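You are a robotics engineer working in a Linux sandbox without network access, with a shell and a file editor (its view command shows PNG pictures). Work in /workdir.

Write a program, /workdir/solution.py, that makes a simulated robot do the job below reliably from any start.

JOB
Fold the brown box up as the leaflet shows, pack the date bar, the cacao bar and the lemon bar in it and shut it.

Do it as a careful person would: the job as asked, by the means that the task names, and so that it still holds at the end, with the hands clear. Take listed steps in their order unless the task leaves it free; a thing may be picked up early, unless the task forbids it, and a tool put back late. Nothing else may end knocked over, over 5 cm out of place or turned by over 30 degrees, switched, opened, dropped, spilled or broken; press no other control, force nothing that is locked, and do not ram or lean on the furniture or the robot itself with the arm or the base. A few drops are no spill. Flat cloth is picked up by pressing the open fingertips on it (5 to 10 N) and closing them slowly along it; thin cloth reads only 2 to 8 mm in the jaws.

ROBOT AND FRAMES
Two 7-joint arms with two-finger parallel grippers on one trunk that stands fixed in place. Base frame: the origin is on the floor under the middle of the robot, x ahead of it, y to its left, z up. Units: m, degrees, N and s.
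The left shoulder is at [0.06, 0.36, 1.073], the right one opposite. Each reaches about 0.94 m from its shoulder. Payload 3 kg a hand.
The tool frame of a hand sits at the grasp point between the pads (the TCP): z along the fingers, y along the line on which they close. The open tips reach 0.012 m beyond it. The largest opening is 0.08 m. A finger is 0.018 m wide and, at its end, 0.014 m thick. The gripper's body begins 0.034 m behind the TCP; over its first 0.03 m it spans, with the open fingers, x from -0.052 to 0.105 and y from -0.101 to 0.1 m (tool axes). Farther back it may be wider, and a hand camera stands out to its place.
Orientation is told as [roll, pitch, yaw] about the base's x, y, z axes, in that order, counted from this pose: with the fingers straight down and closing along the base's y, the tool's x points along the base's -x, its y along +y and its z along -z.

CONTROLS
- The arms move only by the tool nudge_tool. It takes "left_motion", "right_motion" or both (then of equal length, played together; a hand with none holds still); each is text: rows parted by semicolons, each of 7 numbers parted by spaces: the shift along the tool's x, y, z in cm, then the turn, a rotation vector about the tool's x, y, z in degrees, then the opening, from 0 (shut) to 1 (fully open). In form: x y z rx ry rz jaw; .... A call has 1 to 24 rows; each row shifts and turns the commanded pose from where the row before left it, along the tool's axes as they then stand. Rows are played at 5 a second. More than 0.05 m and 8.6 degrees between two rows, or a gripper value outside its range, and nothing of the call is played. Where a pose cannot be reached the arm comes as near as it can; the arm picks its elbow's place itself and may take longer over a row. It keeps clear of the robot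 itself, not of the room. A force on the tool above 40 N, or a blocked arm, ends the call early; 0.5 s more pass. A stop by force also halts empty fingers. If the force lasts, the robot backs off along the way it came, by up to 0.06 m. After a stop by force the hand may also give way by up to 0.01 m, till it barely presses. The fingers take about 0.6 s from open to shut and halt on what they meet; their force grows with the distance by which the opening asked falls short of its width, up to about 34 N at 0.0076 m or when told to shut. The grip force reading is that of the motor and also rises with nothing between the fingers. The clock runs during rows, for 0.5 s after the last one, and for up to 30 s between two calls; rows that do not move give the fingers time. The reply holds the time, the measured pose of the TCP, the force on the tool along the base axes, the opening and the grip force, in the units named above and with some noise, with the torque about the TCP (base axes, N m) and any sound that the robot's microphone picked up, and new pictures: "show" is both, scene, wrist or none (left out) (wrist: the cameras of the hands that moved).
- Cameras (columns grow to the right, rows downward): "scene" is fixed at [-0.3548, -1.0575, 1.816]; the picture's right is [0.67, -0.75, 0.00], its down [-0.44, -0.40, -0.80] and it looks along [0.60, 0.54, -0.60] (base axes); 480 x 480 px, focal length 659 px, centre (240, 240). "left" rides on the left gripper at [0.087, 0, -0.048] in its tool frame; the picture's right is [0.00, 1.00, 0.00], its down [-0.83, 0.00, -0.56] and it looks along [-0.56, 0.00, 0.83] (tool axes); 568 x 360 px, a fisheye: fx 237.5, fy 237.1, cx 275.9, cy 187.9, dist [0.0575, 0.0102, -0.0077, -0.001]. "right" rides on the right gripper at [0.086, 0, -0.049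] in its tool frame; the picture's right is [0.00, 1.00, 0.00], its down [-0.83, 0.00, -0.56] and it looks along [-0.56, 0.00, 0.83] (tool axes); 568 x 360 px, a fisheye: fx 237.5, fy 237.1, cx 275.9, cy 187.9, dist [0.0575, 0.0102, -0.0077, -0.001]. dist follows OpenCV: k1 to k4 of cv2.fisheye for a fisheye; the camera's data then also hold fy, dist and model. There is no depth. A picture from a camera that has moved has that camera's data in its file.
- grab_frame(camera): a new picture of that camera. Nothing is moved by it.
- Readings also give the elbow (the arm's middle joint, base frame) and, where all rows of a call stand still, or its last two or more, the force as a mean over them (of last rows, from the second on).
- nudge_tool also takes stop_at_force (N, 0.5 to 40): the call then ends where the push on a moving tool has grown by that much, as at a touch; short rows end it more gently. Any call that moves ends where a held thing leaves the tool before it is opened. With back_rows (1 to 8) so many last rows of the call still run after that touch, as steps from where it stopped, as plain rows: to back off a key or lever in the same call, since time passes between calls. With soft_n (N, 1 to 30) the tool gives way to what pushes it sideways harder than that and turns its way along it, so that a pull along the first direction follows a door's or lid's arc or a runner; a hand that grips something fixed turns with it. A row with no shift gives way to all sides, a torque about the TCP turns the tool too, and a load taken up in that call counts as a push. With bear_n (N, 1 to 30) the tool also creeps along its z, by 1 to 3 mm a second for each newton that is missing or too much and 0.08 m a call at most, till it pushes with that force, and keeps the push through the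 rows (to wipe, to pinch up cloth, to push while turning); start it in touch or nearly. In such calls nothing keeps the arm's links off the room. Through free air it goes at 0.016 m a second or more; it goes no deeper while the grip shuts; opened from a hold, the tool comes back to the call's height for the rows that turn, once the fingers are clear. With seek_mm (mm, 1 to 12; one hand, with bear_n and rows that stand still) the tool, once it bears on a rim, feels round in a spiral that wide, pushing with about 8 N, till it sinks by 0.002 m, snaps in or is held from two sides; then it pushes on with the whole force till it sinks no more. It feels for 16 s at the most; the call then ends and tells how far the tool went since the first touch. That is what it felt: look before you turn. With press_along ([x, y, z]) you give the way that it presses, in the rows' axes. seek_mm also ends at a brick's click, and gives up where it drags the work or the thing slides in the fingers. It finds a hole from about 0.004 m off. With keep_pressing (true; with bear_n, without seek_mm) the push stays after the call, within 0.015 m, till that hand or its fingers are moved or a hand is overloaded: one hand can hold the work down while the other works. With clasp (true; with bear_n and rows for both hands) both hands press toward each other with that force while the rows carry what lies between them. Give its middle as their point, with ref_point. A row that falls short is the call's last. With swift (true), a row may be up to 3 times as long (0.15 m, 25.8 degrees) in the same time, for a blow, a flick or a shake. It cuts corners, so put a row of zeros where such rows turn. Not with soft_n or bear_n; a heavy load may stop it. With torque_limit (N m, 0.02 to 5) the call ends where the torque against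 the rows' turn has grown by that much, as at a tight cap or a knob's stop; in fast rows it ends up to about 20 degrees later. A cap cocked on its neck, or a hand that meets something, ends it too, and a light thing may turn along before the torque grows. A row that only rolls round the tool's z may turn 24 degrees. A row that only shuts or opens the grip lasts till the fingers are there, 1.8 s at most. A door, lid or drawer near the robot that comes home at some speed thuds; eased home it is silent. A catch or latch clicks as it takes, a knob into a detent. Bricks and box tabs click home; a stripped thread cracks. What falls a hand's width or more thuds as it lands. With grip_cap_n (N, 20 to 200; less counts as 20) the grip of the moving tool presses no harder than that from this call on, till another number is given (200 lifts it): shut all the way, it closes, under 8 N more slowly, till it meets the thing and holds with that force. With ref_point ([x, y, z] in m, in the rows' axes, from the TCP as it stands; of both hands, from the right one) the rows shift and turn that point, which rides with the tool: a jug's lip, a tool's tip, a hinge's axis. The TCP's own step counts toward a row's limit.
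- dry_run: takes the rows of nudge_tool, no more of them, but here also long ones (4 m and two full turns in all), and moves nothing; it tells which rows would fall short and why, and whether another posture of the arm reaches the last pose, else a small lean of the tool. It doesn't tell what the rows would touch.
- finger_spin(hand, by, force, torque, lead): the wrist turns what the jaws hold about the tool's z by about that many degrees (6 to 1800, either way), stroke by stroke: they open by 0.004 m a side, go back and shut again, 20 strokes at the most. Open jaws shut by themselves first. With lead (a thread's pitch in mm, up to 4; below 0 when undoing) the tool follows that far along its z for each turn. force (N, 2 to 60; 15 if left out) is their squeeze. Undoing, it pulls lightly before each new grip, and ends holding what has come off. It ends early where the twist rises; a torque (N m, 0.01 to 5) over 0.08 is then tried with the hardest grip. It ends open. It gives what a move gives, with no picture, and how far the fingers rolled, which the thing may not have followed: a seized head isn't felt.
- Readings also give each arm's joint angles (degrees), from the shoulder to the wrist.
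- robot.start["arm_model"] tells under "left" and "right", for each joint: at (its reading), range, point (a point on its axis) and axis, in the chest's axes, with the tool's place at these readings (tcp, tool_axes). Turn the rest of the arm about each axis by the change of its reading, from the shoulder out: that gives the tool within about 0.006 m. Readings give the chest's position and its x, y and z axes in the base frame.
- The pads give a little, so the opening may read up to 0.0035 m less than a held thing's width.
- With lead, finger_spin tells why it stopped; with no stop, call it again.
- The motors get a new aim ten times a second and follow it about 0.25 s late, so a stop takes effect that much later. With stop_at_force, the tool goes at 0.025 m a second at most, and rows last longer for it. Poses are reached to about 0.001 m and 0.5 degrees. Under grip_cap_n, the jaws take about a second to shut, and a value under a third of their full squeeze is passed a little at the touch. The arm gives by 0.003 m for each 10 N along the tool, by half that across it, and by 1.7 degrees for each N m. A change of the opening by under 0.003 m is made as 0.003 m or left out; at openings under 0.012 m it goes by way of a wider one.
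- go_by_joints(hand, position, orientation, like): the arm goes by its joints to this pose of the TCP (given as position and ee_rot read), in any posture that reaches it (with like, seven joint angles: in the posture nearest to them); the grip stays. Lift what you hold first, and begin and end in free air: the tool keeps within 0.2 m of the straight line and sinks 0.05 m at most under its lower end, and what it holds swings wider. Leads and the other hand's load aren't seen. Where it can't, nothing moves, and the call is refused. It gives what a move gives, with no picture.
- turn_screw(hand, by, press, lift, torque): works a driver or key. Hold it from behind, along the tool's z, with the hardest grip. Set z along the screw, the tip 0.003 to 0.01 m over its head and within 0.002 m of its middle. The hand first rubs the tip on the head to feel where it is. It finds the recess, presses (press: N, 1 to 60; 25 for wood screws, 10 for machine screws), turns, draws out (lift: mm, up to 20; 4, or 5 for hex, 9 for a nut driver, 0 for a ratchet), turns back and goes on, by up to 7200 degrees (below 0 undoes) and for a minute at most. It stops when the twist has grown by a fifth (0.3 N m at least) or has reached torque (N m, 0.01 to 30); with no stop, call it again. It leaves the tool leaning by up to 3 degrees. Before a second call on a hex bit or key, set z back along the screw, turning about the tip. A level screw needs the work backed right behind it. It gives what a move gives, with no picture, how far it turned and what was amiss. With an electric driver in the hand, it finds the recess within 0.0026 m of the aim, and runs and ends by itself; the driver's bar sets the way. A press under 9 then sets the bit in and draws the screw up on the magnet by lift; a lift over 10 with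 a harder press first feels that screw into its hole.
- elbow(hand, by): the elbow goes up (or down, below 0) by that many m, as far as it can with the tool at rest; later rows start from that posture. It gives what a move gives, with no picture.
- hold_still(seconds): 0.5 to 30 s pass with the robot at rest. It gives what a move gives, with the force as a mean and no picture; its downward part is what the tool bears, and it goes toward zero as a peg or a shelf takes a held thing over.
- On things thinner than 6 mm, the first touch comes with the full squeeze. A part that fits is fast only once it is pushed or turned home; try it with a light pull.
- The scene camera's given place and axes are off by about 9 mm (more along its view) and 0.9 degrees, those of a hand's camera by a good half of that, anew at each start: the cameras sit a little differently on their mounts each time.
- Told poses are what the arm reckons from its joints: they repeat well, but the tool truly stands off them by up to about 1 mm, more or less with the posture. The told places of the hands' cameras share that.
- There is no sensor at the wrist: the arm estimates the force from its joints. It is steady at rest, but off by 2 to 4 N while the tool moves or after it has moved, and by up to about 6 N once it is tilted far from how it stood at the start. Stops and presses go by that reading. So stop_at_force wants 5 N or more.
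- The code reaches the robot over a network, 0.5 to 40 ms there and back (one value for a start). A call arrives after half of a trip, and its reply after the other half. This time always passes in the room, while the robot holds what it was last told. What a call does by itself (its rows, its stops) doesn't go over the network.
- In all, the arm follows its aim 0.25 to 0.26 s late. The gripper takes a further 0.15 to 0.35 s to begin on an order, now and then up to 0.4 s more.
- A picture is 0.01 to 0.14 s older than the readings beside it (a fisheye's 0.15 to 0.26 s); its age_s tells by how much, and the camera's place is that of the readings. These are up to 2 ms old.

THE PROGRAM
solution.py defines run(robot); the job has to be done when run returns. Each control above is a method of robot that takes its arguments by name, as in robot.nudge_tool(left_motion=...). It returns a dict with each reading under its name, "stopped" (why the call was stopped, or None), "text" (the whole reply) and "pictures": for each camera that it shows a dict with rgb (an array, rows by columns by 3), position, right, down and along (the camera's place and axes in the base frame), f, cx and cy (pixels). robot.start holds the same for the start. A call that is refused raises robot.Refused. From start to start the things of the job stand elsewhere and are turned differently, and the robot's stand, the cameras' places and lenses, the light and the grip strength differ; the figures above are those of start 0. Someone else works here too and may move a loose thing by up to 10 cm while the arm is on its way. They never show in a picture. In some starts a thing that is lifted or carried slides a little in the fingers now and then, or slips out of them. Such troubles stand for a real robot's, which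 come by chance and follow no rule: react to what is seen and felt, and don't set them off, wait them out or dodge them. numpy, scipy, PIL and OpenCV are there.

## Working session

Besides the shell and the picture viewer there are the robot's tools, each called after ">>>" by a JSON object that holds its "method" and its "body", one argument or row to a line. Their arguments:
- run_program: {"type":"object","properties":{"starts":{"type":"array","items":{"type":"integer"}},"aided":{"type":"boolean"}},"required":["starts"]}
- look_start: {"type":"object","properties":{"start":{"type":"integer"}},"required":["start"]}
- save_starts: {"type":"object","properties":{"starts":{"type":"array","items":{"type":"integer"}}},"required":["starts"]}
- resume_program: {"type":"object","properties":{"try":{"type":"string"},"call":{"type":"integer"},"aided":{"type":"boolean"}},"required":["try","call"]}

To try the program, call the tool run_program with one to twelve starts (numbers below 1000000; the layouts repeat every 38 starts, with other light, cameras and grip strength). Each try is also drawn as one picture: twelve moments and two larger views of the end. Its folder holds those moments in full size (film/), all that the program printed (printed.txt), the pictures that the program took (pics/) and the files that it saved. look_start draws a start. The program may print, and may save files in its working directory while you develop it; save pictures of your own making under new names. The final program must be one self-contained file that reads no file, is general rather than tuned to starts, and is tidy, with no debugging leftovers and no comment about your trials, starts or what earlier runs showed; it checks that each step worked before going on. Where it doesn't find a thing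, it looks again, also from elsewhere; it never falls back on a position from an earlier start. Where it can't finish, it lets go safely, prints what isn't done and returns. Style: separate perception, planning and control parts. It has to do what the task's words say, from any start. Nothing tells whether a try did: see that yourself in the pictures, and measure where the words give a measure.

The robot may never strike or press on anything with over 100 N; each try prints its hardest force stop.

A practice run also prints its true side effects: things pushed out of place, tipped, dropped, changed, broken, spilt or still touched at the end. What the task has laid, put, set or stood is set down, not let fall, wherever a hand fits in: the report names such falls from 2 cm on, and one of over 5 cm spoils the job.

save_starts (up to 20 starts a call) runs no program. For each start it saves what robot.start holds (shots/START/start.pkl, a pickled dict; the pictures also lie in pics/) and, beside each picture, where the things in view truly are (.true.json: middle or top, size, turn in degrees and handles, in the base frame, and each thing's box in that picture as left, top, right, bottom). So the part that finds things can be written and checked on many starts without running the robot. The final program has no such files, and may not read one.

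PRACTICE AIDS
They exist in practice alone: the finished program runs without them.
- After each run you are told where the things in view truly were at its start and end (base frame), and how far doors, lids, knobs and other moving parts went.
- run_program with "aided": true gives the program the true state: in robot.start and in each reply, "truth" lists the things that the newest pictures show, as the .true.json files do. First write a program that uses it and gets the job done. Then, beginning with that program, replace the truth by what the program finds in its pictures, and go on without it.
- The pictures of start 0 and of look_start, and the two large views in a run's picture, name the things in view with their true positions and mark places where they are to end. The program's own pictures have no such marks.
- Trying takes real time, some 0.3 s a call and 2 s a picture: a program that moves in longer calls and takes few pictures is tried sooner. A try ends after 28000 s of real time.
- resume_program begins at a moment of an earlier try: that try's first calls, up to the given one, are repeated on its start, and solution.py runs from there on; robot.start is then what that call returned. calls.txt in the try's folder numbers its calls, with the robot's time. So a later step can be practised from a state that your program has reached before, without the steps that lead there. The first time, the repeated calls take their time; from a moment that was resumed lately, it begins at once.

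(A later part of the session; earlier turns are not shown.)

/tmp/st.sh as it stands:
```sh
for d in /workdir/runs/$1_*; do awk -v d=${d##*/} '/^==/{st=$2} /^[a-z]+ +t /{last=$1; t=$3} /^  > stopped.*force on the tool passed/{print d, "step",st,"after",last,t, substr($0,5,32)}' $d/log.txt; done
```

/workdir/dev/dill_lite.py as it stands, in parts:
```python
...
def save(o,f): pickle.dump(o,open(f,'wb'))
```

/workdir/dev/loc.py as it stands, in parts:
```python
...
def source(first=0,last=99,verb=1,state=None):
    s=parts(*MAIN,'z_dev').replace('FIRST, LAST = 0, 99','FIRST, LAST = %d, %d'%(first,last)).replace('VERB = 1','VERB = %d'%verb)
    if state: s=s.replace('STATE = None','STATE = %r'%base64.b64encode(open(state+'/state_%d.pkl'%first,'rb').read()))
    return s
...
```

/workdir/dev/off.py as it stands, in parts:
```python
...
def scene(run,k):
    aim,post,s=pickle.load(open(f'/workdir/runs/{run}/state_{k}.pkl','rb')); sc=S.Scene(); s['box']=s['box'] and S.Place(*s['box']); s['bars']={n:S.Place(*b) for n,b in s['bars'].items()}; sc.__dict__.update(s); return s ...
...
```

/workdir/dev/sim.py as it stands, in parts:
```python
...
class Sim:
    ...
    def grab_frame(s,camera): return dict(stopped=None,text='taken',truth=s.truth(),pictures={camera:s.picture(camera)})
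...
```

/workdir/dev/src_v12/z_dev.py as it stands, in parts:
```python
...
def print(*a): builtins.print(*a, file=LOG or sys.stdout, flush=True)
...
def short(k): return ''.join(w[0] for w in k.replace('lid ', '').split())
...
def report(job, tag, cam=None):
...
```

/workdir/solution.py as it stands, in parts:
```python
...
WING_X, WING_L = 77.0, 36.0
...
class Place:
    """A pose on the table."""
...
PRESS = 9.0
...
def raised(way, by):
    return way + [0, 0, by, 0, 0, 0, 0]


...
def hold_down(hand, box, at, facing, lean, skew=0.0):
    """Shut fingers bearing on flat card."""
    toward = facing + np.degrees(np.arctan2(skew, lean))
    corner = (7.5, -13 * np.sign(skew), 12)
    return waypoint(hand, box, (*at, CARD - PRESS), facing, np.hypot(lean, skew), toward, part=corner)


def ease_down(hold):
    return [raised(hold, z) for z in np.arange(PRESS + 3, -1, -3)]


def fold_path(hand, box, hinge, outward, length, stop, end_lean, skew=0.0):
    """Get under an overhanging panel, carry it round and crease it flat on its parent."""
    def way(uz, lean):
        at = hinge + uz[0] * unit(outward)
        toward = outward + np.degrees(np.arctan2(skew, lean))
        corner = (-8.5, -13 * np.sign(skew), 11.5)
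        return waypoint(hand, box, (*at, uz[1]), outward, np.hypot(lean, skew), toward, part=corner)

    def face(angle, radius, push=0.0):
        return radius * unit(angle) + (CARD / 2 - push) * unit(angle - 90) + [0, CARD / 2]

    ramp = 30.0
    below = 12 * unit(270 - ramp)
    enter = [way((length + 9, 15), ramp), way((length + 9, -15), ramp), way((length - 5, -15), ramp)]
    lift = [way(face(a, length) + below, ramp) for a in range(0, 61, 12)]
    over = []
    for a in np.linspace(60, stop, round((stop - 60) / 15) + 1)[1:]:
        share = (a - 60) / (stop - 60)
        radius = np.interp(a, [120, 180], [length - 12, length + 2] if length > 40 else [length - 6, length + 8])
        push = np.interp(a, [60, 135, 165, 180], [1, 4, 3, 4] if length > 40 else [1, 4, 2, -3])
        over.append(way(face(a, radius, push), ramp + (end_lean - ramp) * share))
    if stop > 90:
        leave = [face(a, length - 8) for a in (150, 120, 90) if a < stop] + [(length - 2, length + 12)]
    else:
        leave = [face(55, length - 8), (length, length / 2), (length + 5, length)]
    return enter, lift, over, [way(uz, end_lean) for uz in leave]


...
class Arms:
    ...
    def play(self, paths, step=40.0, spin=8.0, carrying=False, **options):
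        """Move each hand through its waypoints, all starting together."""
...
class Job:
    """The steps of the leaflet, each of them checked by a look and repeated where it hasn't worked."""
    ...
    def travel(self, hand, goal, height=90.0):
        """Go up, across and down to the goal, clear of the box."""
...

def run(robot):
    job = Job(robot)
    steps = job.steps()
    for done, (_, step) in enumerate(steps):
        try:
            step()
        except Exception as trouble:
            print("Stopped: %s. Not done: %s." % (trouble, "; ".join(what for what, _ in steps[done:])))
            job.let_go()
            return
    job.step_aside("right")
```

View /tmp/ends.png

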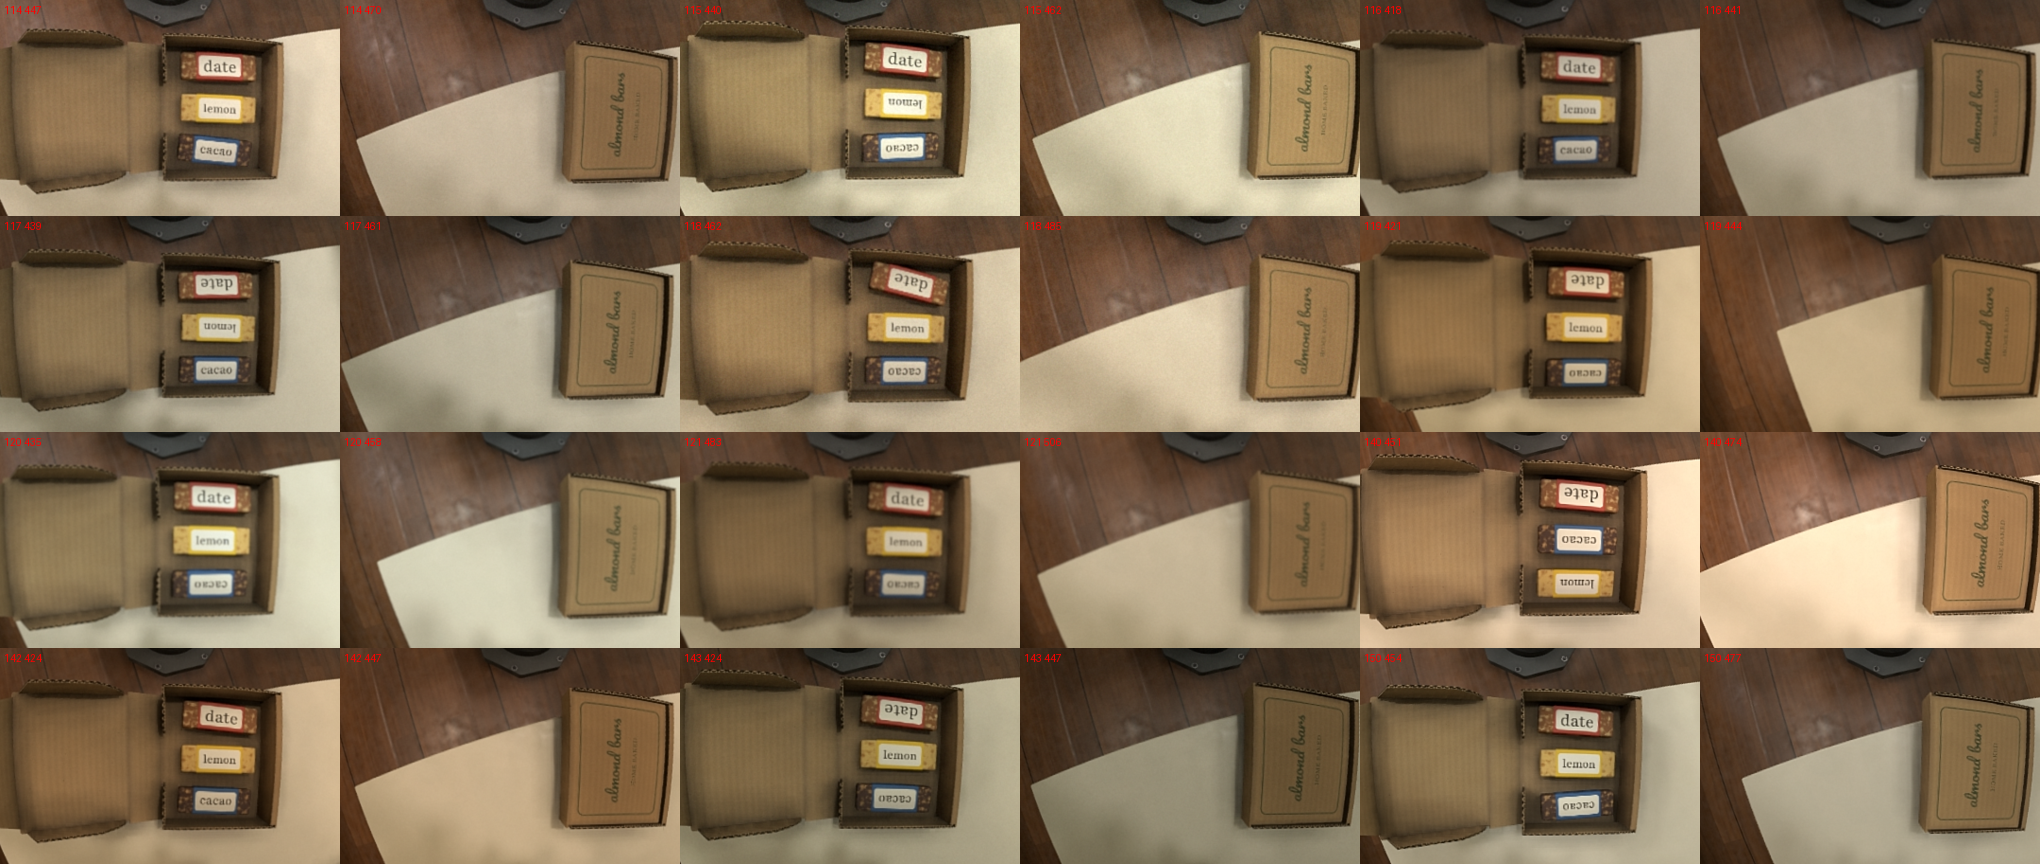

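```bash
cd /workdir/runs; for s in 116 143 114 115 117 150; do echo -n "$s: "; awk '/grab_frame/{printf "%d(%d) ", $2, $1-p; p=$1}' 043_start$s/calls.txt; echo; done
```

```text
116: 5(5) 9(3) 13(3) 19(5) 22(3) 25(3) 28(3) 30(3) 51(10) 78(14) 97(8) 120(14) 154(15) 193(19) 223(15) 256(15) 288(15) 306(8) 374(31) 391(8) 417(14) 442(14) 466(14) 484(8) 517(14) 526(5) 529(3) 531(3) 539(3) 587(27) 595(5) 640(26) 658(11) 698(21) 736(22) 
143: 5(5) 8(3) 12(3) 20(5) 23(3) 27(3) 30(3) 32(3) 54(10) 82(14) 100(8) 124(14) 156(15) 196(19) 227(15) 257(15) 290(15) 308(8) 375(31) 392(8) 420(14) 444(14) 470(14) 487(8) 523(14) 531(5) 534(3) 536(3) 556(9) 603(27) 622(11) 667(26) 675(5) 714(21) 752(22) 
114: 5(5) 8(3) 12(3) 18(5) 21(3) 25(3) 28(3) 30(3) 59(17) 61(3) 74(8) 101(14) 119(8) 143(14) 176(15) 218(19) 248(15) 279(15) 314(15) 332(8) 397(31) 414(8) 441(14) 465(14) 493(14) 511(8) 545(14) 553(5) 556(3) 558(3) 578(9) 625(26) 635(5) 682(27) 704(11) 708(3) 747(21) 785(22) 
115: 6(5) 9(3) 13(3) 19(5) 22(3) 26(3) 28(3) 30(3) 51(10) 77(14) 95(8) 119(14) 152(15) 192(19) 222(15) 254(15) 288(15) 306(8) 372(31) 390(8) 416(14) 442(14) 480(19) 496(8) 522(14) 540(8) 573(14) 583(5) 586(3) 588(3) 596(3) 646(27) 654(5) 699(26) 708(5) 748(21) 786(22) 
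117: 6(5) 9(3) 13(3) 20(5) 23(3) 27(3) 29(3) 31(3) 62(17) 73(8) 100(14) 118(8) 140(14) 172(15) 211(19) 241(15) 271(15) 303(15) 322(8) 386(31) 403(8) 429(14) 453(14) 477(14) 495(8) 526(14) 535(5) 537(3) 539(3) 561(9) 607(26) 628(11) 674(26) 681(5) 715(20) 753(22) 
150: 6(5) 9(3) 13(3) 21(5) 24(3) 27(3) 30(3) 32(3) 55(10) 84(14) 101(8) 125(14) 157(15) 197(19) 213(8) 245(15) 276(15) 309(15) 327(8) 395(31) 412(8) 438(14) 463(14) 498(19) 513(8) 540(14) 557(8) 590(14) 600(5) 602(3) 604(3) 613(3) 662(27) 669(5) 716(26) 740(11) 782(21) 820(22) 
```

```bash
cd /workdir/dev; python3 loc.py build 0 6 2
```

```text
(no output)
```

>>> {"method": "run_program", "body": {
  "starts": [114,117,115,150],
  "aided": true
}}

```text
start 114: the program ran to its end; ended at 480 s after 249 calls; force stops 0; side effects: none; picture: runs/044_start114/film.png
truly, at the start (base frame, m): brown box middle [0.694, -0.196, 0.741], turned 168.0 degrees; date bar middle [0.584, 0.208, 0.749], turned -11.0 degrees; brown box inside top [0.694, -0.198, 0.743], turned 168.0 degrees; cacao bar middle [0.698, 0.083, 0.749], turned 39.0 degrees; lemon bar middle [0.734, 0.194, 0.749], turned 77.0 degrees; pothos cutting middle [0.669, 0.285, 0.824], turned -20.0 degrees; pothos cutting middle [0.723, 0.285, 0.824], turned 20.0 degrees; glass tube middle [0.669, 0.375, 0.813], turned -90.0 degrees; brown box right back ear middle [0.575, -0.266, 0.741], turned to 0.0 degrees (shut 90.0, open 0.0); pothos cutting middle [0.777, 0.285, 0.824], turned -5.0 degrees; glass tube middle [0.723, 0.375, 0.813], turned -90.0 degrees; cutting holder middle [0.75, 0.285, 0.777], turned -90.0 degrees; brown box right side middle [0.593, -0.176, 0.741], turned to 0.0 degrees (shut 90.0, open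 0.0); brown box right lid wing middle [0.566, -0.358, 0.741], turned to 0.0 degrees (shut 90.0, open 0.0); brown box back wall middle [0.675, -0.288, 0.741], turned to -0.0 degrees (shut 90.0, open 0.0); brown box lid middle [0.658, -0.374, 0.741], turned to 0.0 degrees (shut 90.0, open 0.0)
truly, at the end (base frame, m): brown box middle [0.714, -0.207, 0.742], turned 86.0 degrees; date bar middle [0.584, 0.208, 0.749], turned -11.0 degrees; brown box inside top [0.712, -0.207, 0.743], turned 86.0 degrees; cacao bar middle [0.698, 0.083, 0.749], turned 39.0 degrees; lemon bar middle [0.734, 0.194, 0.749], turned 77.0 degrees; brown box right back ear middle [0.65, -0.145, 0.763], turned to 91.5 degrees (shut 90.0, open 0.0); brown box right side middle [0.719, -0.125, 0.763], turned to 89.6 degrees (shut 90.0, open 0.0); brown box right lid wing middle [0.535, -0.118, 0.758], turned to 88.5 degrees (shut 90.0, open 0.0); brown box back wall middle [0.621, -0.201, 0.742], turned to -0.0 degrees (shut 90.0, open 0.0); brown box left back ear middle [0.642, -0.26, 0.763], turned to 90.3 degrees (shut 90.0, open 0.0); pothos cutting middle [0.669, 0.285, 0.824], turned -20.0 degrees; brown box wall top middle [0.782, -0.211, 0.785], turned to 85.7 degrees (shut 90.0, open 0.0); brown box lid middle [0.533, -0.195, 0.741], turned to 0.0 degrees (shut 90.0, open 0.0); brown box right front ear middle [0.786, -0.157, 0.763], turned to 89.5 degrees (shut 90.0, open 0.0); brown box inner wall middle [0.778, -0.211, 0.764], turned to 93.4 degrees (shut 90.0, open 0.0); brown box left side middle [0.708, -0.289, 0.763], turned to 88.9 degrees (shut 90.0, open 0.0)
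truly, parts that move: brown box right back ear turns from 90 (shut) to 0 (open) degrees: 0 at the start, -1.4 to 172 on the way, 91.5 at the end; brown box right side turns from 90 (shut) to 0 (open) degrees: 0 at the start, 0 to 135.2 on the way, 89.6 at the end; brown box right lid wing turns from 90 (shut) to 0 (open) degrees: 0 at the start, 0 to 172 on the way, 88.5 at the end; brown box back wall turns from 90 (shut) to 0 (open) degrees: -0 at the start, -1.1 to 3.6 on the way, -0 at the end; brown box lid turns from 90 (shut) to 0 (open) degrees: 0 at the start, -1.9 to 0.4 on the way, 0 at the end; brown box right front ear turns from 90 (shut) to 0 (open) degrees: -0 at the start, -1.4 to 172 on the way, 89.5 at the end; brown box front wall turns from 90 (shut) to 0 (open) degrees: -0 at the start, -0 to 92.8 on the way, 89.3 at the end; brown box left side turns from 90 (shut) to 0 (open) degrees: 0 at the start, 0 to 136.7 on the way, 88.9 at the end

start 117: the program ran to its end; ended at 515 s after 270 calls; force stops 1, the hardest at 40 N; side effects: none; picture: runs/044_start117/film.png
truly, at the start (base frame, m): brown box middle [0.736, -0.271, 0.741], turned 151.0 degrees; date bar middle [0.596, 0.132, 0.749], turned 150.0 degrees; brown box inside top [0.736, -0.273, 0.743], turned 151.0 degrees; cacao bar middle [0.81, 0.029, 0.749], turned 3.0 degrees; lemon bar middle [0.609, 0.006, 0.749], turned 179.0 degrees; pothos cutting middle [0.669, 0.235, 0.824], turned -20.0 degrees; pothos cutting middle [0.723, 0.235, 0.824], turned 20.0 degrees; pothos cutting middle [0.777, 0.235, 0.824], turned -5.0 degrees; pothos cutting middle [0.831, 0.235, 0.824], turned 10.0 degrees; cutting holder middle [0.75, 0.235, 0.777],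 turned -90.0 degrees; glass tube middle [0.669, 0.325, 0.813], turned -90.0 degrees; glass tube middle [0.723, 0.325, 0.813], turned -90.0 degrees; glass tube middle [0.777, 0.325, 0.813], turned -90.0 degrees; brown box right lid wing middle [0.565, -0.386, 0.741], turned to 0.0 degrees (shut 90.0, open 0.0); brown box right back ear middle [0.601, -0.302, 0.741], turned to 0.0 degrees (shut 90.0, open 0.0); glass tube middle [0.831, 0.325, 0.813], turned -90.0 degrees
truly, at the end (base frame, m): brown box middle [0.711, -0.248, 0.742], turned 89.0 degrees; date bar middle [0.596, 0.132, 0.749], turned 150.0 degrees; brown box inside top [0.71, -0.248, 0.743], turned 89.0 degrees; cacao bar middle [0.81, 0.029, 0.749], turned 3.0 degrees; lemon bar middle [0.609, 0.006, 0.749], turned 179.0 degrees; brown box right back ear middle [0.644, -0.19, 0.763], turned to 91.0 degrees (shut 90.0, open 0.0); brown box right side middle [0.713, -0.167, 0.763], turned to 89.7 degrees (shut 90.0, open 0.0); brown box right lid wing middle [0.529, -0.168, 0.758], turned to 88.4 degrees (shut 90.0, open 0.0); brown box back wall middle [0.618, -0.247, 0.742], turned to -0.0 degrees (shut 90.0, open 0.0); pothos cutting middle [0.669, 0.235, 0.824], turned -20.0 degrees; brown box left back ear middle [0.643, -0.305, 0.763], turned to 91.3 degrees (shut 90.0, open 0.0); brown box wall top middle [0.78, -0.249, 0.785], turned to 88.7 degrees (shut 90.0, open 0.0); brown box lid middle [0.53, -0.245, 0.741], turned to 0.0 degrees (shut 90.0, open 0.0); brown box right front ear middle [0.781, -0.195, 0.763], turned to 89.5 degrees (shut 90.0, open 0.0); brown box inner wall middle [0.776, -0.249, 0.763], turned to 90.4 degrees (shut 90.0, open 0.0); brown box front wall middle [0.783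, -0.249, 0.763], turned to 89.3 degrees (shut 90.0, open 0.0)
truly, parts that move: brown box right lid wing turns from 90 (shut) to 0 (open) degrees: 0 at the start, 0 to 172 on the way, 88.4 at the end; brown box right back ear turns from 90 (shut) to 0 (open) degrees: 0 at the start, -3.5 to 172 on the way, 91 at the end; brown box right side turns from 90 (shut) to 0 (open) degrees: 0 at the start, 0 to 136.5 on the way, 89.7 at the end; brown box back wall turns from 90 (shut) to 0 (open) degrees: -0 at the start, -1.3 to 0.8 on the way, -0 at the end; brown box lid turns from 90 (shut) to 0 (open) degrees: 0 at the start, -2.5 to 0.1 on the way, 0 at the end; brown box front wall turns from 90 (shut) to 0 (open) degrees: -0 at the start, -0 to 91.8 on the way, 89.3 at the end; brown box right front ear turns from 90 (shut) to 0 (open) degrees: -0 at the start, -3.5 to 172 on the way, 89.5 at the end; brown box left back ear turns from 90 (shut) to 0 (open) degrees: 0 at the start, -2.8 to 172 on the way, 91.3 at the end

start 115: the program ran to its end; ended at 463 s after 242 calls; force stops 0; side effects: none; picture: runs/044_start115/film.png
truly, at the start (base frame, m): brown box middle [0.642, -0.163, 0.741], turned 176.0 degrees; date bar middle [0.613, 0.154, 0.749], turned 143.0 degrees; brown box inside top [0.642, -0.164, 0.743], turned 176.0 degrees; cacao bar middle [0.695, 0.129, 0.749], turned 174.0 degrees; lemon bar middle [0.808, 0.141, 0.749], turned -93.0 degrees; pothos cutting middle [0.669, 0.285, 0.824], turned -20.0 degrees; brown box right side middle [0.539, -0.156, 0.741], turned to 0.0 degrees (shut 90.0, open 0.0); brown box right front ear middle [0.546, -0.061, 0.741], turned to -0.0 degrees (shut 90.0, open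 0.0); pothos cutting middle [0.723, 0.285, 0.824], turned 20.0 degrees; brown box right back ear middle [0.533, -0.248, 0.741], turned to 0.0 degrees (shut 90.0, open 0.0); glass tube middle [0.669, 0.375, 0.813], turned -90.0 degrees; brown box front wall middle [0.648, -0.07, 0.741], turned to -0.0 degrees (shut 90.0, open 0.0); brown box back wall middle [0.636, -0.256, 0.741], turned to -0.0 degrees (shut 90.0, open 0.0); pothos cutting middle [0.777, 0.285, 0.824], turned -5.0 degrees; brown box wall top middle [0.65, -0.045, 0.741], turned to -0.0 degrees (shut 90.0, open 0.0); brown box inner wall middle [0.652, -0.02, 0.741], turned to 0.0 degrees (shut 90.0, open 0.0)
truly, at the end (base frame, m): brown box middle [0.714, -0.203, 0.742], turned 89.0 degrees; date bar middle [0.613, 0.154, 0.749], turned 143.0 degrees; brown box inside top [0.713, -0.203, 0.743], turned 89.0 degrees; cacao bar middle [0.695, 0.129, 0.749], turned 174.0 degrees; lemon bar middle [0.808, 0.141, 0.749], turned -93.0 degrees; brown box right back ear middle [0.648, -0.144, 0.763], turned to 92.1 degrees (shut 90.0, open 0.0); brown box right side middle [0.716, -0.121, 0.763], turned to 89.5 degrees (shut 90.0, open 0.0); brown box right lid wing middle [0.532, -0.122, 0.758], turned to 88.5 degrees (shut 90.0, open 0.0); brown box back wall middle [0.621, -0.201, 0.742], turned to -0.0 degrees (shut 90.0, open 0.0); brown box left back ear middle [0.646, -0.259, 0.763], turned to 91.5 degrees (shut 90.0, open 0.0); pothos cutting middle [0.669, 0.285, 0.824], turned -20.0 degrees; brown box wall top middle [0.783, -0.204, 0.785], turned to 89.3 degrees (shut 90.0, open 0.0); brown box lid middle [0.533, -0.199, 0.741], turned to 0.0 degrees (shut 90.0, open 0.0); brown box right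 front ear middle [0.784, -0.149, 0.763], turned to 89.5 degrees (shut 90.0, open 0.0); brown box inner wall middle [0.779, -0.204, 0.763], turned to 89.8 degrees (shut 90.0, open 0.0); brown box left side middle [0.713, -0.284, 0.763], turned to 89.0 degrees (shut 90.0, open 0.0)
truly, parts that move: brown box right side turns from 90 (shut) to 0 (open) degrees: 0 at the start, 0 to 135.9 on the way, 89.5 at the end; brown box right front ear turns from 90 (shut) to 0 (open) degrees: -0 at the start, -2.5 to 172 on the way, 89.5 at the end; brown box right back ear turns from 90 (shut) to 0 (open) degrees: 0 at the start, -2.5 to 172 on the way, 92.1 at the end; brown box front wall turns from 90 (shut) to 0 (open) degrees: -0 at the start, -0 to 92.5 on the way, 89.3 at the end; brown box back wall turns from 90 (shut) to 0 (open) degrees: -0 at the start, -1.3 to 1 on the way, -0 at the end; brown box wall top turns from 90 (shut) to 0 (open) degrees: -0 at the start, -0 to 97.8 on the way, 89.3 at the end; brown box inner wall turns from 90 (shut) to 0 (open) degrees: 0 at the start, 0 to 103.2 on the way, 89.8 at the end; brown box right lid wing turns from 90 (shut) to 0 (open) degrees: 0 at the start, 0 to 172 on the way, 88.5 at the end

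start 150: the program ran to its end; ended at 541 s after 277 calls; force stops 1, the hardest at 40 N; side effects: none; picture: runs/044_start150/film.png
truly, at the start (base frame, m): brown box middle [0.668, -0.15, 0.741], turned -169.0 degrees; date bar middle [0.756, 0.111, 0.749], turned 89.0 degrees; brown box inside top [0.668, -0.152, 0.743], turned -169.0 degrees; cacao bar middle [0.605, 0.166, 0.749], turned 158.0 degrees; lemon bar middle [0.713, 0.239, 0.749], turned 98.0 degrees; pothos cutting middle [0.669, 0.335, 0.824], turned -20.0 degrees; pothos cutting middle [0.723, 0.335, 0.824], turned 20.0 degrees; glass tube middle [0.669, 0.425, 0.813], turned -90.0 degrees; pothos cutting middle [0.777, 0.335, 0.824], turned -5.0 degrees; cutting holder middle [0.75, 0.335, 0.777], turned -90.0 degrees; glass tube middle [0.723, 0.425, 0.813], turned -90.0 degrees; pothos cutting middle [0.831, 0.335, 0.824], turned 10.0 degrees; glass tube middle [0.777, 0.425, 0.813], turned -90.0 degrees; tube holder middle [0.75, 0.425, 0.755], turned -90.0 degrees; brown box right back ear middle [0.585, -0.261, 0.741], turned to 0.0 degrees (shut 90.0, open 0.0); brown box right side middle [0.566, -0.17, 0.741], turned to 0.0 degrees (shut 90.0, open 0.0)
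truly, at the end (base frame, m): brown box middle [0.712, -0.2, 0.742], turned 90.0 degrees; date bar middle [0.756, 0.111, 0.749], turned 89.0 degrees; brown box inside top [0.711, -0.2, 0.743], turned 90.0 degrees; cacao bar middle [0.605, 0.166, 0.749], turned 158.0 degrees; lemon bar middle [0.713, 0.239, 0.749], turned 98.0 degrees; brown box right back ear middle [0.645, -0.143, 0.763], turned to 91.6 degrees (shut 90.0, open 0.0); brown box right side middle [0.713, -0.119, 0.763], turned to 89.7 degrees (shut 90.0, open 0.0); brown box right lid wing middle [0.529, -0.122, 0.758], turned to 88.4 degrees (shut 90.0, open 0.0); brown box back wall middle [0.619, -0.2, 0.742], turned to -0.0 degrees (shut 90.0, open 0.0); brown box left back ear middle [0.644, -0.257, 0.763], turned to 91.5 degrees (shut 90.0, open 0.0); brown box wall top middle [0.781, -0.201, 0.785], turned to 88.1 degrees (shut 90.0, open 0.0); brown box lid middle [0.531, -0.199, 0.741], turned to 0.0 degrees (shut 90.0, open 0.0); brown box right front ear middle [0.781, -0.146, 0.763], turned to 89.5 degrees (shut 90.0, open 0.0); brown box inner wall middle [0.777, -0.201, 0.764], turned to 91.0 degrees (shut 90.0, open 0.0); brown box front wall middle [0.784, -0.201, 0.763], turned to 89.3 degrees (shut 90.0, open 0.0); brown box left side middle [0.712, -0.282, 0.763], turned to 89.0 degrees (shut 90.0, open 0.0)
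truly, parts that move: brown box right back ear turns from 90 (shut) to 0 (open) degrees: 0 at the start, -0.5 to 172 on the way, 91.6 at the end; brown box right side turns from 90 (shut) to 0 (open) degrees: 0 at the start, 0 to 134.4 on the way, 89.7 at the end; brown box inner wall turns from 90 (shut) to 0 (open) degrees: 0 at the start, 0 to 106 on the way, 91 at the end; brown box wall top turns from 90 (shut) to 0 (open) degrees: -0 at the start, -0 to 97.1 on the way, 88.1 at the end; brown box right front ear turns from 90 (shut) to 0 (open) degrees: -0 at the start, -0.5 to 172 on the way, 89.5 at the end; brown box front wall turns from 90 (shut) to 0 (open) degrees: -0 at the start, -0 to 92.5 on the way, 89.3 at the end; brown box back wall turns from 90 (shut) to 0 (open) degrees: -0 at the start, -1 to 1.2 on the way, -0 at the end; brown box left side turns from 90 (shut) to 0 (open) degrees: 0 at the start, 0 to 137.4 on the way, 89 at the end
```

```bash
cd /workdir/runs; cp /workdir/dev/final_043.py /workdir/solution.py; for s in 114 117; do awk '/^== 1/,/^== 2/' 044_start$s/log.txt | grep -E "pressed|dragged|stopped|LOOK" | cut -c1-250 | sed 's/| l e.*| r/| r/'; done; for s in 114 150; do echo "# $s"; awk '/^== 6/,/^== 7/' 044_start$s/log.txt | grep -v '^      \.' | tail -n +9 | cut -c1-220 | sed 's/ w0.0 g[0-9]*//g'; done; echo; grep -h -E "^(pressed|dragged)" 040_*/log.txt | awk '$3<120' | sed 's/| l e.*| r/| r/' | cut -c1-80 | head -30
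```

```text
pressed   t 45.0 | r e(0.7 0.5 6.8) F(-5.8 -0.7 16.6) w80.0 g0 q13,47,1,98,-1,35,15
dragged   t 48.9 | r e(3.2 -0.2 6.8) F(4.4 2.9 12.2) w80.0 g0 q15,35,1,122,-2,22,18
    LOOK t 53 (607.5, -198.9, 168.9 deg) err(0.5 0.1 -0.1)
    LOOK t 80 (611.4, -199.5, 167.9 deg) err(0.4 0.5 -0.1)
pressed   t 44.8 | r e(1.9 -0.3 5.9) F(-1.7 0.0 10.4) w80.1 g0 q7,52,-0,89,0,39,7
dragged   t 50.8 | r e(5.1 0.3 5.9) F(4.4 -0.7 12.9) w80.1 g0 q14,34,-0,125,0,20,14
    LOOK t 55 (598.3, -235.4, 151.9 deg) err(-0.7 -0.4 -0.1)
    LOOK t 81 (600.8, -235.9, 151.1 deg) err(-0.2 0.1 0.1)
# 114
entered   t 438.7 | l e(-1.0 0.7 -0.3) F(-0.3 1.7 1.2) q55,45,-11,110,86,28,-122 | r e(0.5 -0.5 9.8) F(-9.7 2.8 27.6) q-33,40,38,135,-18,12,-72
lifted    t 440.5 | l e(0.2 3.5 1.1) F(-1.6 6.9 0.4) q58,41,-14,111,81,28,-116 | r e(1.3 -1.2 9.6) F(-7.5 0.9 26.1) q-33,40,38,135,-18,12,-72
over      t 443.1 | l e(2.0 4.6 7.3) F(-4.1 13.7 14.2) q55,46,-6,103,62,23,-96 | r e(1.9 -1.9 9.6) F(-5.7 -1.0 24.6) q-33,40,38,135,-18,12,-72
    LOOK t 454 (711.0, -205.2, 88.2 deg) err(-1.0 -0.2 -0.8)
entered   t 465.9 | l e(0.9 -1.2 9.0) F(-4.9 3.7 17.0) q52,53,-6,89,41,28,-78 | r e(-0.8 -0.4 -0.0) F(-2.2 1.0 1.3) q-59,48,44,143,-19,11,-92
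lifted    t 467.6 | l e(1.4 -1.3 9.5) F(-4.5 4.1 17.7) q52,53,-6,89,41,28,-78 | r e(-0.7 -1.4 -0.6) F(-3.5 -3.6 -4.2) q-62,43,51,146,-17,12,-89
over      t 469.8 | l e(2.7 0.2 9.8) F(-2.3 5.4 16.4) q52,53,-6,89,41,28,-78 | r e(0.2 -5.5 6.3) F(-5.4 -12.7 14.5) q-46,40,44,146,-17,6,-80
    LOOK t 480 (713.2, -206.9, 85.7 deg) err(-0.8 0.1 -0.3)
# 150
entered   t 449.7 | l e(-0.9 0.1 0.5) F(-3.4 1.9 0.5) q58,45,-13,110,88,29,-122 | r e(0.4 -1.1 8.9) F(-6.6 -1.3 24.1) q-32,40,38,135,-16,12,-75
lifted    t 451.5 | l e(-0.5 2.0 0.4) F(-2.1 6.3 -3.9) q61,41,-16,111,83,29,-116 | r e(0.9 -1.3 8.9) F(-6.0 -1.4 23.7) q-32,40,38,135,-16,12,-75
over      t 454.2 | l e(0.8 3.9 7.6) F(-6.7 15.5 14.4) q53,45,-3,104,58,20,-93 | r e(1.7 -1.7 9.0) F(-2.5 -2.0 21.9) q-32,40,38,134,-16,12,-75
    LOOK t 466 (710.8, -201.5, -270.6 deg) err(-1.2 0.5 0.4)
entered   t 475.6 | l e(0.4 -0.9 9.5) F(-5.3 4.1 14.7) q49,53,-3,90,37,27,-74 | r e(-0.1 -0.4 0.4) F(-0.6 -0.9 0.1) q-59,48,44,142,-17,12,-94
lifted    t 477.4 | l e(0.7 -0.9 9.8) F(-6.4 5.1 16.1) q49,53,-3,90,37,27,-74 | r e(-0.7 -0.7 -0.4) F(0.8 -4.5 -3.9) q-62,43,51,145,-15,14,-92
  > stopped in row 4 (left hand): the force on the tool passed its limit at 40 N (the readings are from after the stop); the commanded pose is now the measured one
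  > HALT stopped in row 4 (left hand): the force on the tool passed its limit at 40 N (the readings are from after the stop); the commanded pose is now the measured one
    LOOK t 501 (718.2, -196.7, -276.1 deg) err(0.2 0.3 -0.1) lw=45/53/None
gripped   t 508.2 | l e(0.5 -0.2 -0.2) F(-4.3 2.1 -1.6) q42,0,-19,141,-0,39,-68 | r e(-0.8 0.4 -0.1) F(-0.8 0.4 0.4) w2.8 g23 q26,50,-6,88,6,42,23
carried   t 509.2 | l e(0.5 -0.2 -0.2) F(-3.8 1.4 -1.6) q42,0,-19,141,-0,39,-68 | r e(-0.4 -0.1 0.5) F(-0.7 0.0 1.2) w2.8 g23 q25,48,-4,93,5,39,17
    LOOK t 516 (711.3, -199.1, -269.9 deg) err(0.3 -0.1 0.1) lw=45/52/None
entered   t 526.1 | l e(1.4 -1.0 9.5) F(-7.8 4.9 16.4) q47,53,-0,90,33,25,-72 | r e(-1.2 -1.0 -0.7) F(-0.3 -1.4 -2.3) q-15,31,15,138,61,26,-150
lifted    t 527.8 | l e(1.5 -1.1 9.5) F(-7.8 5.0 16.2) q47,53,-0,90,33,25,-72 | r e(0.0 -0.8 -0.3) F(0.0 -1.3 -0.6) q-13,25,15,140,59,28,-145
over      t 531.0 | l e(2.5 -0.7 10.2) F(-5.9 5.3 16.9) q47,53,-0,90,33,25,-72 | r e(0.4 -7.7 6.1) F(-3.9 -14.4 17.4) q35,28,-22,138,77,34,-146
    LOOK t 541 (712.5, -200.2, -270.5 deg) err(0.5 -0.2 -0.5)

pressed   t 48.5 | r e(0.7 0.4 6.0) F(-1.5 -1.8 11.7) w80.0 g0
dragged   t 52.8 | r e(3.8 0.0 6.1) F(4.4 -3.2 10.4) w80.0 g0
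pressed   t 50.2 | r e(0.5 0.4 5.9) F(-4.3 -0.9 13.5) w80.1 g0
dragged   t 52.8 | r e(3.2 0.6 5.7) F(5.9 -0.4 10.2) w80.1 g0
pressed   t 48.4 | r e(0.6 -0.3 6.3) F(-1.3 -0.3 9.2) w80.0 g0
dragged   t 53.3 | r e(3.3 0.2 6.1) F(5.8 0.3 11.8) w80.0 g0
pressed   t 47.2 | r e(0.8 1.8 5.9) F(-1.2 0.5 9.8) w79.9 g0
dragged   t 50.7 | r e(2.4 1.5 6.2) F(3.3 0.5 13.7) w79.9 g0
pressed   t 49.8 | r e(1.0 -0.3 6.2) F(-2.0 0.3 12.8) w80.0 g0
dragged   t 52.8 | r e(3.8 -0.8 6.5) F(6.0 0.5 9.7) w80.0 g0
pressed   t 48.3 | r e(0.2 1.1 6.0) F(-2.6 0.0 11.2) w80.1 g0
dragged   t 52.9 | r e(3.8 1.0 6.1) F(4.1 -0.3 11.4) w80.1 g0
pressed   t 47.9 | r e(1.9 1.8 6.2) F(-2.7 0.2 13.6) w79.9 g0
dragged   t 52.8 | r e(4.8 1.8 6.2) F(6.5 0.8 11.8) w79.9 g0
pressed   t 46.4 | r e(1.4 1.0 6.5) F(-2.2 0.0 11.0) w79.9 g0
dragged   t 50.6 | r e(2.8 0.9 6.5) F(3.9 0.0 11.0) w79.9 g0
pressed   t 45.4 | r e(0.7 0.3 6.4) F(-4.3 -0.8 12.8) w79.9 g0
dragged   t 49.9 | r e(4.3 -0.4 6.5) F(5.4 0.3 10.8) w80.1 g0
pressed   t 47.6 | r e(0.7 0.6 5.8) F(-4.3 -0.6 10.4) w80.0 g0
dragged   t 50.7 | r e(4.0 0.4 5.9) F(4.1 -0.7 11.0) w80.0 g0
pressed   t 46.4 | r e(1.2 -0.3 6.2) F(-6.9 -0.8 9.1) w79.9 g0
dragged   t 52.6 | r e(3.8 -1.2 6.2) F(3.4 0.7 12.3) w80.1 g0
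pressed   t 47.4 | r e(1.1 -0.3 6.3) F(-5.9 -0.9 13.2) w79.9 g0
dragged   t 50.1 | r e(3.4 -2.1 6.4) F(1.3 -1.9 11.6) w79.9 g0
```

```bash
cd /workdir/runs; bash /tmp/st.sh 044; awk '/^== 6/,/^== 7/' 044_start117/log.txt | grep -v '^      \.' | tail -n +9 | cut -c1-220 | sed 's/ w0.0 g[0-9]*//g' | head -12;  awk '$2>28 && $2<76' 043_start114/calls.txt | tr '\n' ';' | sed 's/ s nudge_tool//g'; echo;  awk '$2>28 && $2<76' 043_start117/calls.txt | tr '\n' ';' | sed 's/ s nudge_tool//g'; echo; awk '$2>28 && $2<76' 044_start117/calls.txt | tr '\n' ';' | sed 's/ s nudge_tool//g'; ls 043_start114/pics/*.png | sed -n 8,16p; python3 - <<'E'
from PIL import Image
import glob
ps=[p for s in (114,117) for p in sorted(glob.glob('/workdir/runs/043_start%d/pics/*_right.png'%s))[2:6]]
print(ps)
sheet=Image.new('RGB',(4*426,2*270))
for i,p in enumerate(ps): sheet.paste(Image.open(p).convert('RGB').resize((426,270)),(i%4*426,i//4*270))
sheet.save('/tmp/d.png')
E
```

```text
044_start117 step 6 after lifted 451.6 stopped in row 4 (left hand): th
044_start150 step 6 after lifted 477.4 stopped in row 4 (left hand): th
entered   t 425.5 | l e(-2.0 0.1 0.3) F(2.5 2.2 1.7) q45,47,4,105,73,19,-113 | r e(-0.4 0.1 9.2) F(-5.6 1.2 24.7) q-37,39,38,136,-12,13,-83
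lifted    t 427.2 | l e(-0.5 2.9 0.4) F(2.7 7.8 0.0) q48,43,2,106,68,20,-106 | r e(0.5 -0.5 8.9) F(-4.2 -0.6 23.2) q-37,39,38,136,-12,13,-83
over      t 429.3 | l e(1.2 3.3 7.8) F(0.3 12.8 12.3) q57,50,-5,96,55,23,-86 | r e(1.1 -1.3 9.4) F(-1.4 -2.2 21.6) q-37,39,38,136,-12,13,-83
    LOOK t 439 (711.8, -248.6, 88.9 deg) err(-1.2 -0.6 -0.1)
entered   t 449.9 | l e(1.2 -1.1 9.9) F(-3.9 2.6 15.3) q54,59,-7,79,38,32,-70 | r e(-0.1 -0.4 0.4) F(2.6 -0.2 0.1) q-64,47,45,142,-15,16,-100
lifted    t 451.6 | l e(1.7 -0.9 10.2) F(-3.1 3.2 15.6) q54,59,-7,79,38,32,-70 | r e(0.2 -1.4 -0.1) F(1.9 -2.7 -5.4) q-67,42,51,144,-13,18,-98
  > stopped in row 4 (left hand): the force on the tool passed its limit at 40 N (the readings are from after the stop); the commanded pose is now the measured one
  > HALT stopped in row 4 (left hand): the force on the tool passed its limit at 40 N (the readings are from after the stop); the commanded pose is now the measured one
    LOOK t 475 (717.1, -244.9, 83.7 deg) err(0.1 -0.9 -0.3) lw=45/52/None
gripped   t 482.2 | l e(0.0 0.2 -0.4) F(1.7 1.9 1.7) q52,3,-25,138,2,40,-65 | r e(0.2 -0.0 -0.7) F(1.7 0.1 0.9) w2.7 g25 q21,48,-5,93,5,40,20
carried   t 483.1 | l e(0.1 0.3 -0.5) F(1.6 1.9 1.9) q52,3,-25,138,2,40,-65 | r e(0.2 0.0 -0.6) F(2.1 0.2 0.3) w2.7 g25 q20,46,-4,97,4,37,15
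    LOOK t 490 (709.1, -245.7, 89.7 deg) err(-0.9 -0.7 -0.3) lw=45/52/None
24 28.1;25 28.1 s grab_frame;26 29.6;27 30.5;28 30.5 s grab_frame;29 38.6;30 39.5;31 42.3;32 43.6;33 45.1;34 46.1;35 48.4;36 49.2;37 50.3;38 51.8;39 53.2;40 55.5;41 56.4;42 57.4;43 58.7;44 59.6;45 59.7 s grab_frame;46 60.7;47 61.7;48 61.7 s grab_frame;49 63.5;50 64.8;51 66.3;52 70.3;53 71.0;54 73.3;55 74.3;56 74.3 s grab_frame;
23 28.4;24 29.3;25 29.4 s grab_frame;26 30.5;27 31.4;28 31.4 s grab_frame;29 38.0;30 39.0;31 42.0;32 43.3;33 44.8;34 49.5;35 51.0;36 51.8;37 52.9;38 54.4;39 55.7;40 58.0;41 58.9;42 59.9;43 61.4;44 62.3;45 62.3 s grab_frame;46 64.1;47 65.4;48 66.9;49 68.8;50 69.6;51 72.1;52 73.0;53 73.0 s grab_frame;
23 28.3;24 29.2;25 29.2 s grab_frame;26 30.4;27 31.3;28 31.3 s grab_frame;29 38.4;30 39.3;31 42.0;32 43.3;33 44.8;34 50.1;35 50.8;36 51.5;37 54.2;38 55.1;39 55.1 s grab_frame;40 59.2;41 60.5;42 62.8;43 64.1;44 66.6;45 68.4;46 69.9;47 71.2;48 71.9;49 74.8;50 75.7;043_start114/pics/022_left.png
043_start114/pics/026_left.png
043_start114/pics/029_left.png
043_start114/pics/033_left.png
043_start114/pics/054_right.png
043_start114/pics/058_right.png
043_start114/pics/068_right.png
043_start114/pics/086_right.png
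043_start114/pics/097_right.png
['/workdir/runs/043_start114/pics/009_right.png', '/workdir/runs/043_start114/pics/013_right.png', '/workdir/runs/043_start114/pics/054_right.png', '/workdir/runs/043_start114/pics/058_right.png', '/workdir/runs/043_start117/pics/009_right.png', '/workdir/runs/043_start117/pics/013_right.png', '/workdir/runs/043_start117/pics/055_right.png', '/workdir/runs/043_start117/pics/065_right.png']
```

View /tmp/d.png

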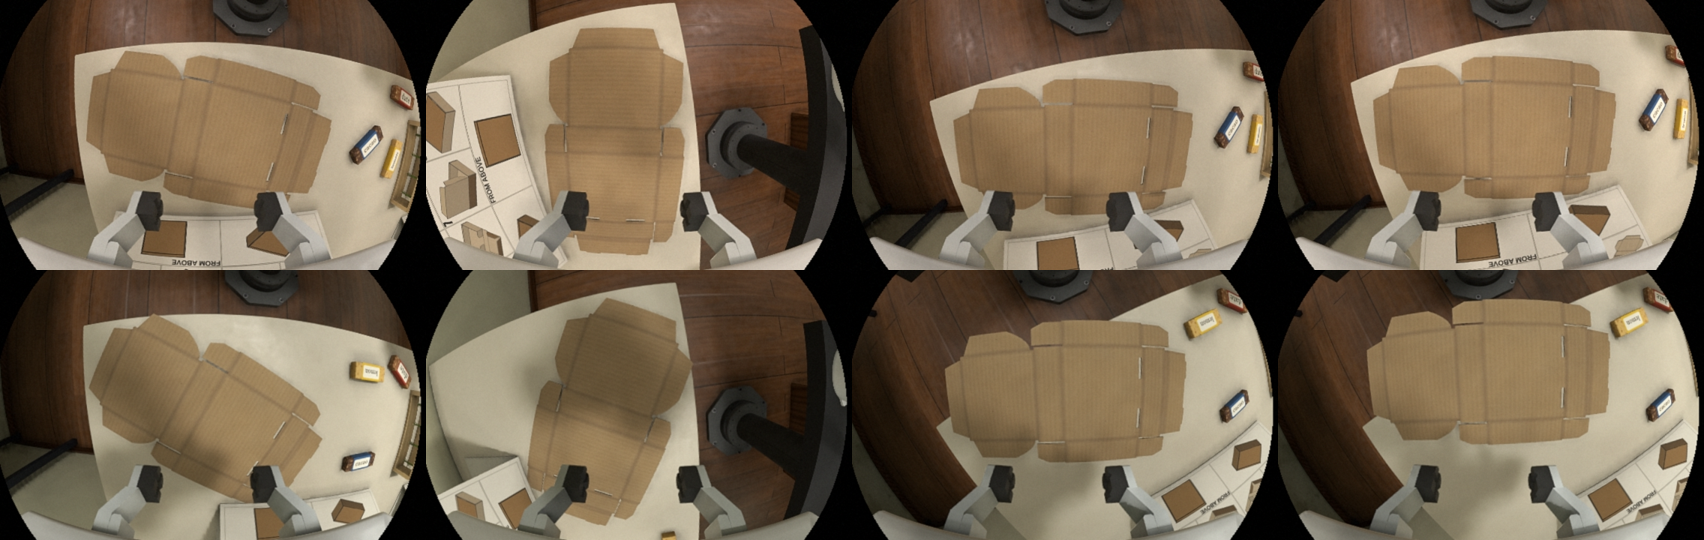

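```bash
cd /workdir/dev; awk '$2>464 && $2<481' ../runs/044_start150/calls.txt | tr '\n' ';'; cat > probe.py <<'E'
import sys; sys.path.insert(0,'/workdir/dev')
from loc import *
s=source(0,99,1)
s=s.replace("radius = np.interp(a, [120, 180], [length - 12, length + 2] if length > 40 else [length - 6, length + 8])", sys.argv[1])
s+='''
def run(robot):
    job=Job(robot); arms=job.arms; box=Place(710.8,-201.5,-270.6); side=-1
    job.scene.box=box; job.scene.bends={"right side":89,"left side":89,"front wall":89,"wall top":87,"inner wall":92,"flap":61}
    enter,lift,over,leave=fold_path("right", box, (side * WING_X, 214), 90 - 90 * side, WING_L, 180, 25)
    hold=hold_down("left", box, (%s * side, 160), 90 + 90 * side, 20)
    job.travel("right", raised(enter[0],10)); job.travel("left", raised(hold, PRESS+12))
    arms.play({"right": enter, "left": ease_down(hold)}, 7)
    for i,w in enumerate(lift+over[:6]):
        try: arms.play({"right":[w]},12)
        except Halt as e: print("HALT",e)
        T={t["name"]:t for t in robot.grab_frame(camera="left").get("truth",[])}
        if i>1: report(job,"row%%d"%%i); print("     ",[(short(k),T[k].get("now"),T[k].get("centre"),T[k].get("yaw")) for k in ("brown box","brown box left lid wing","brown box lid") if k in T])
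'''%sys.argv[2]
open('/workdir/solution.py','w').write(s)
E
python3 probe.py "radius = np.interp(a, [60, 120, 180], [length - 12, length - 10, length + 8])" -28
```

```text
234 464.8 s nudge_tool;235 465.8 s nudge_tool;236 465.8 s grab_frame;237 468.1 s nudge_tool;238 469.4 s nudge_tool;239 471.9 s nudge_tool;240 473.3 s nudge_tool;241 475.6 s nudge_tool;242 477.4 s nudge_tool;243 478.6 s nudge_tool;244 480.2 s nudge_tool;
```

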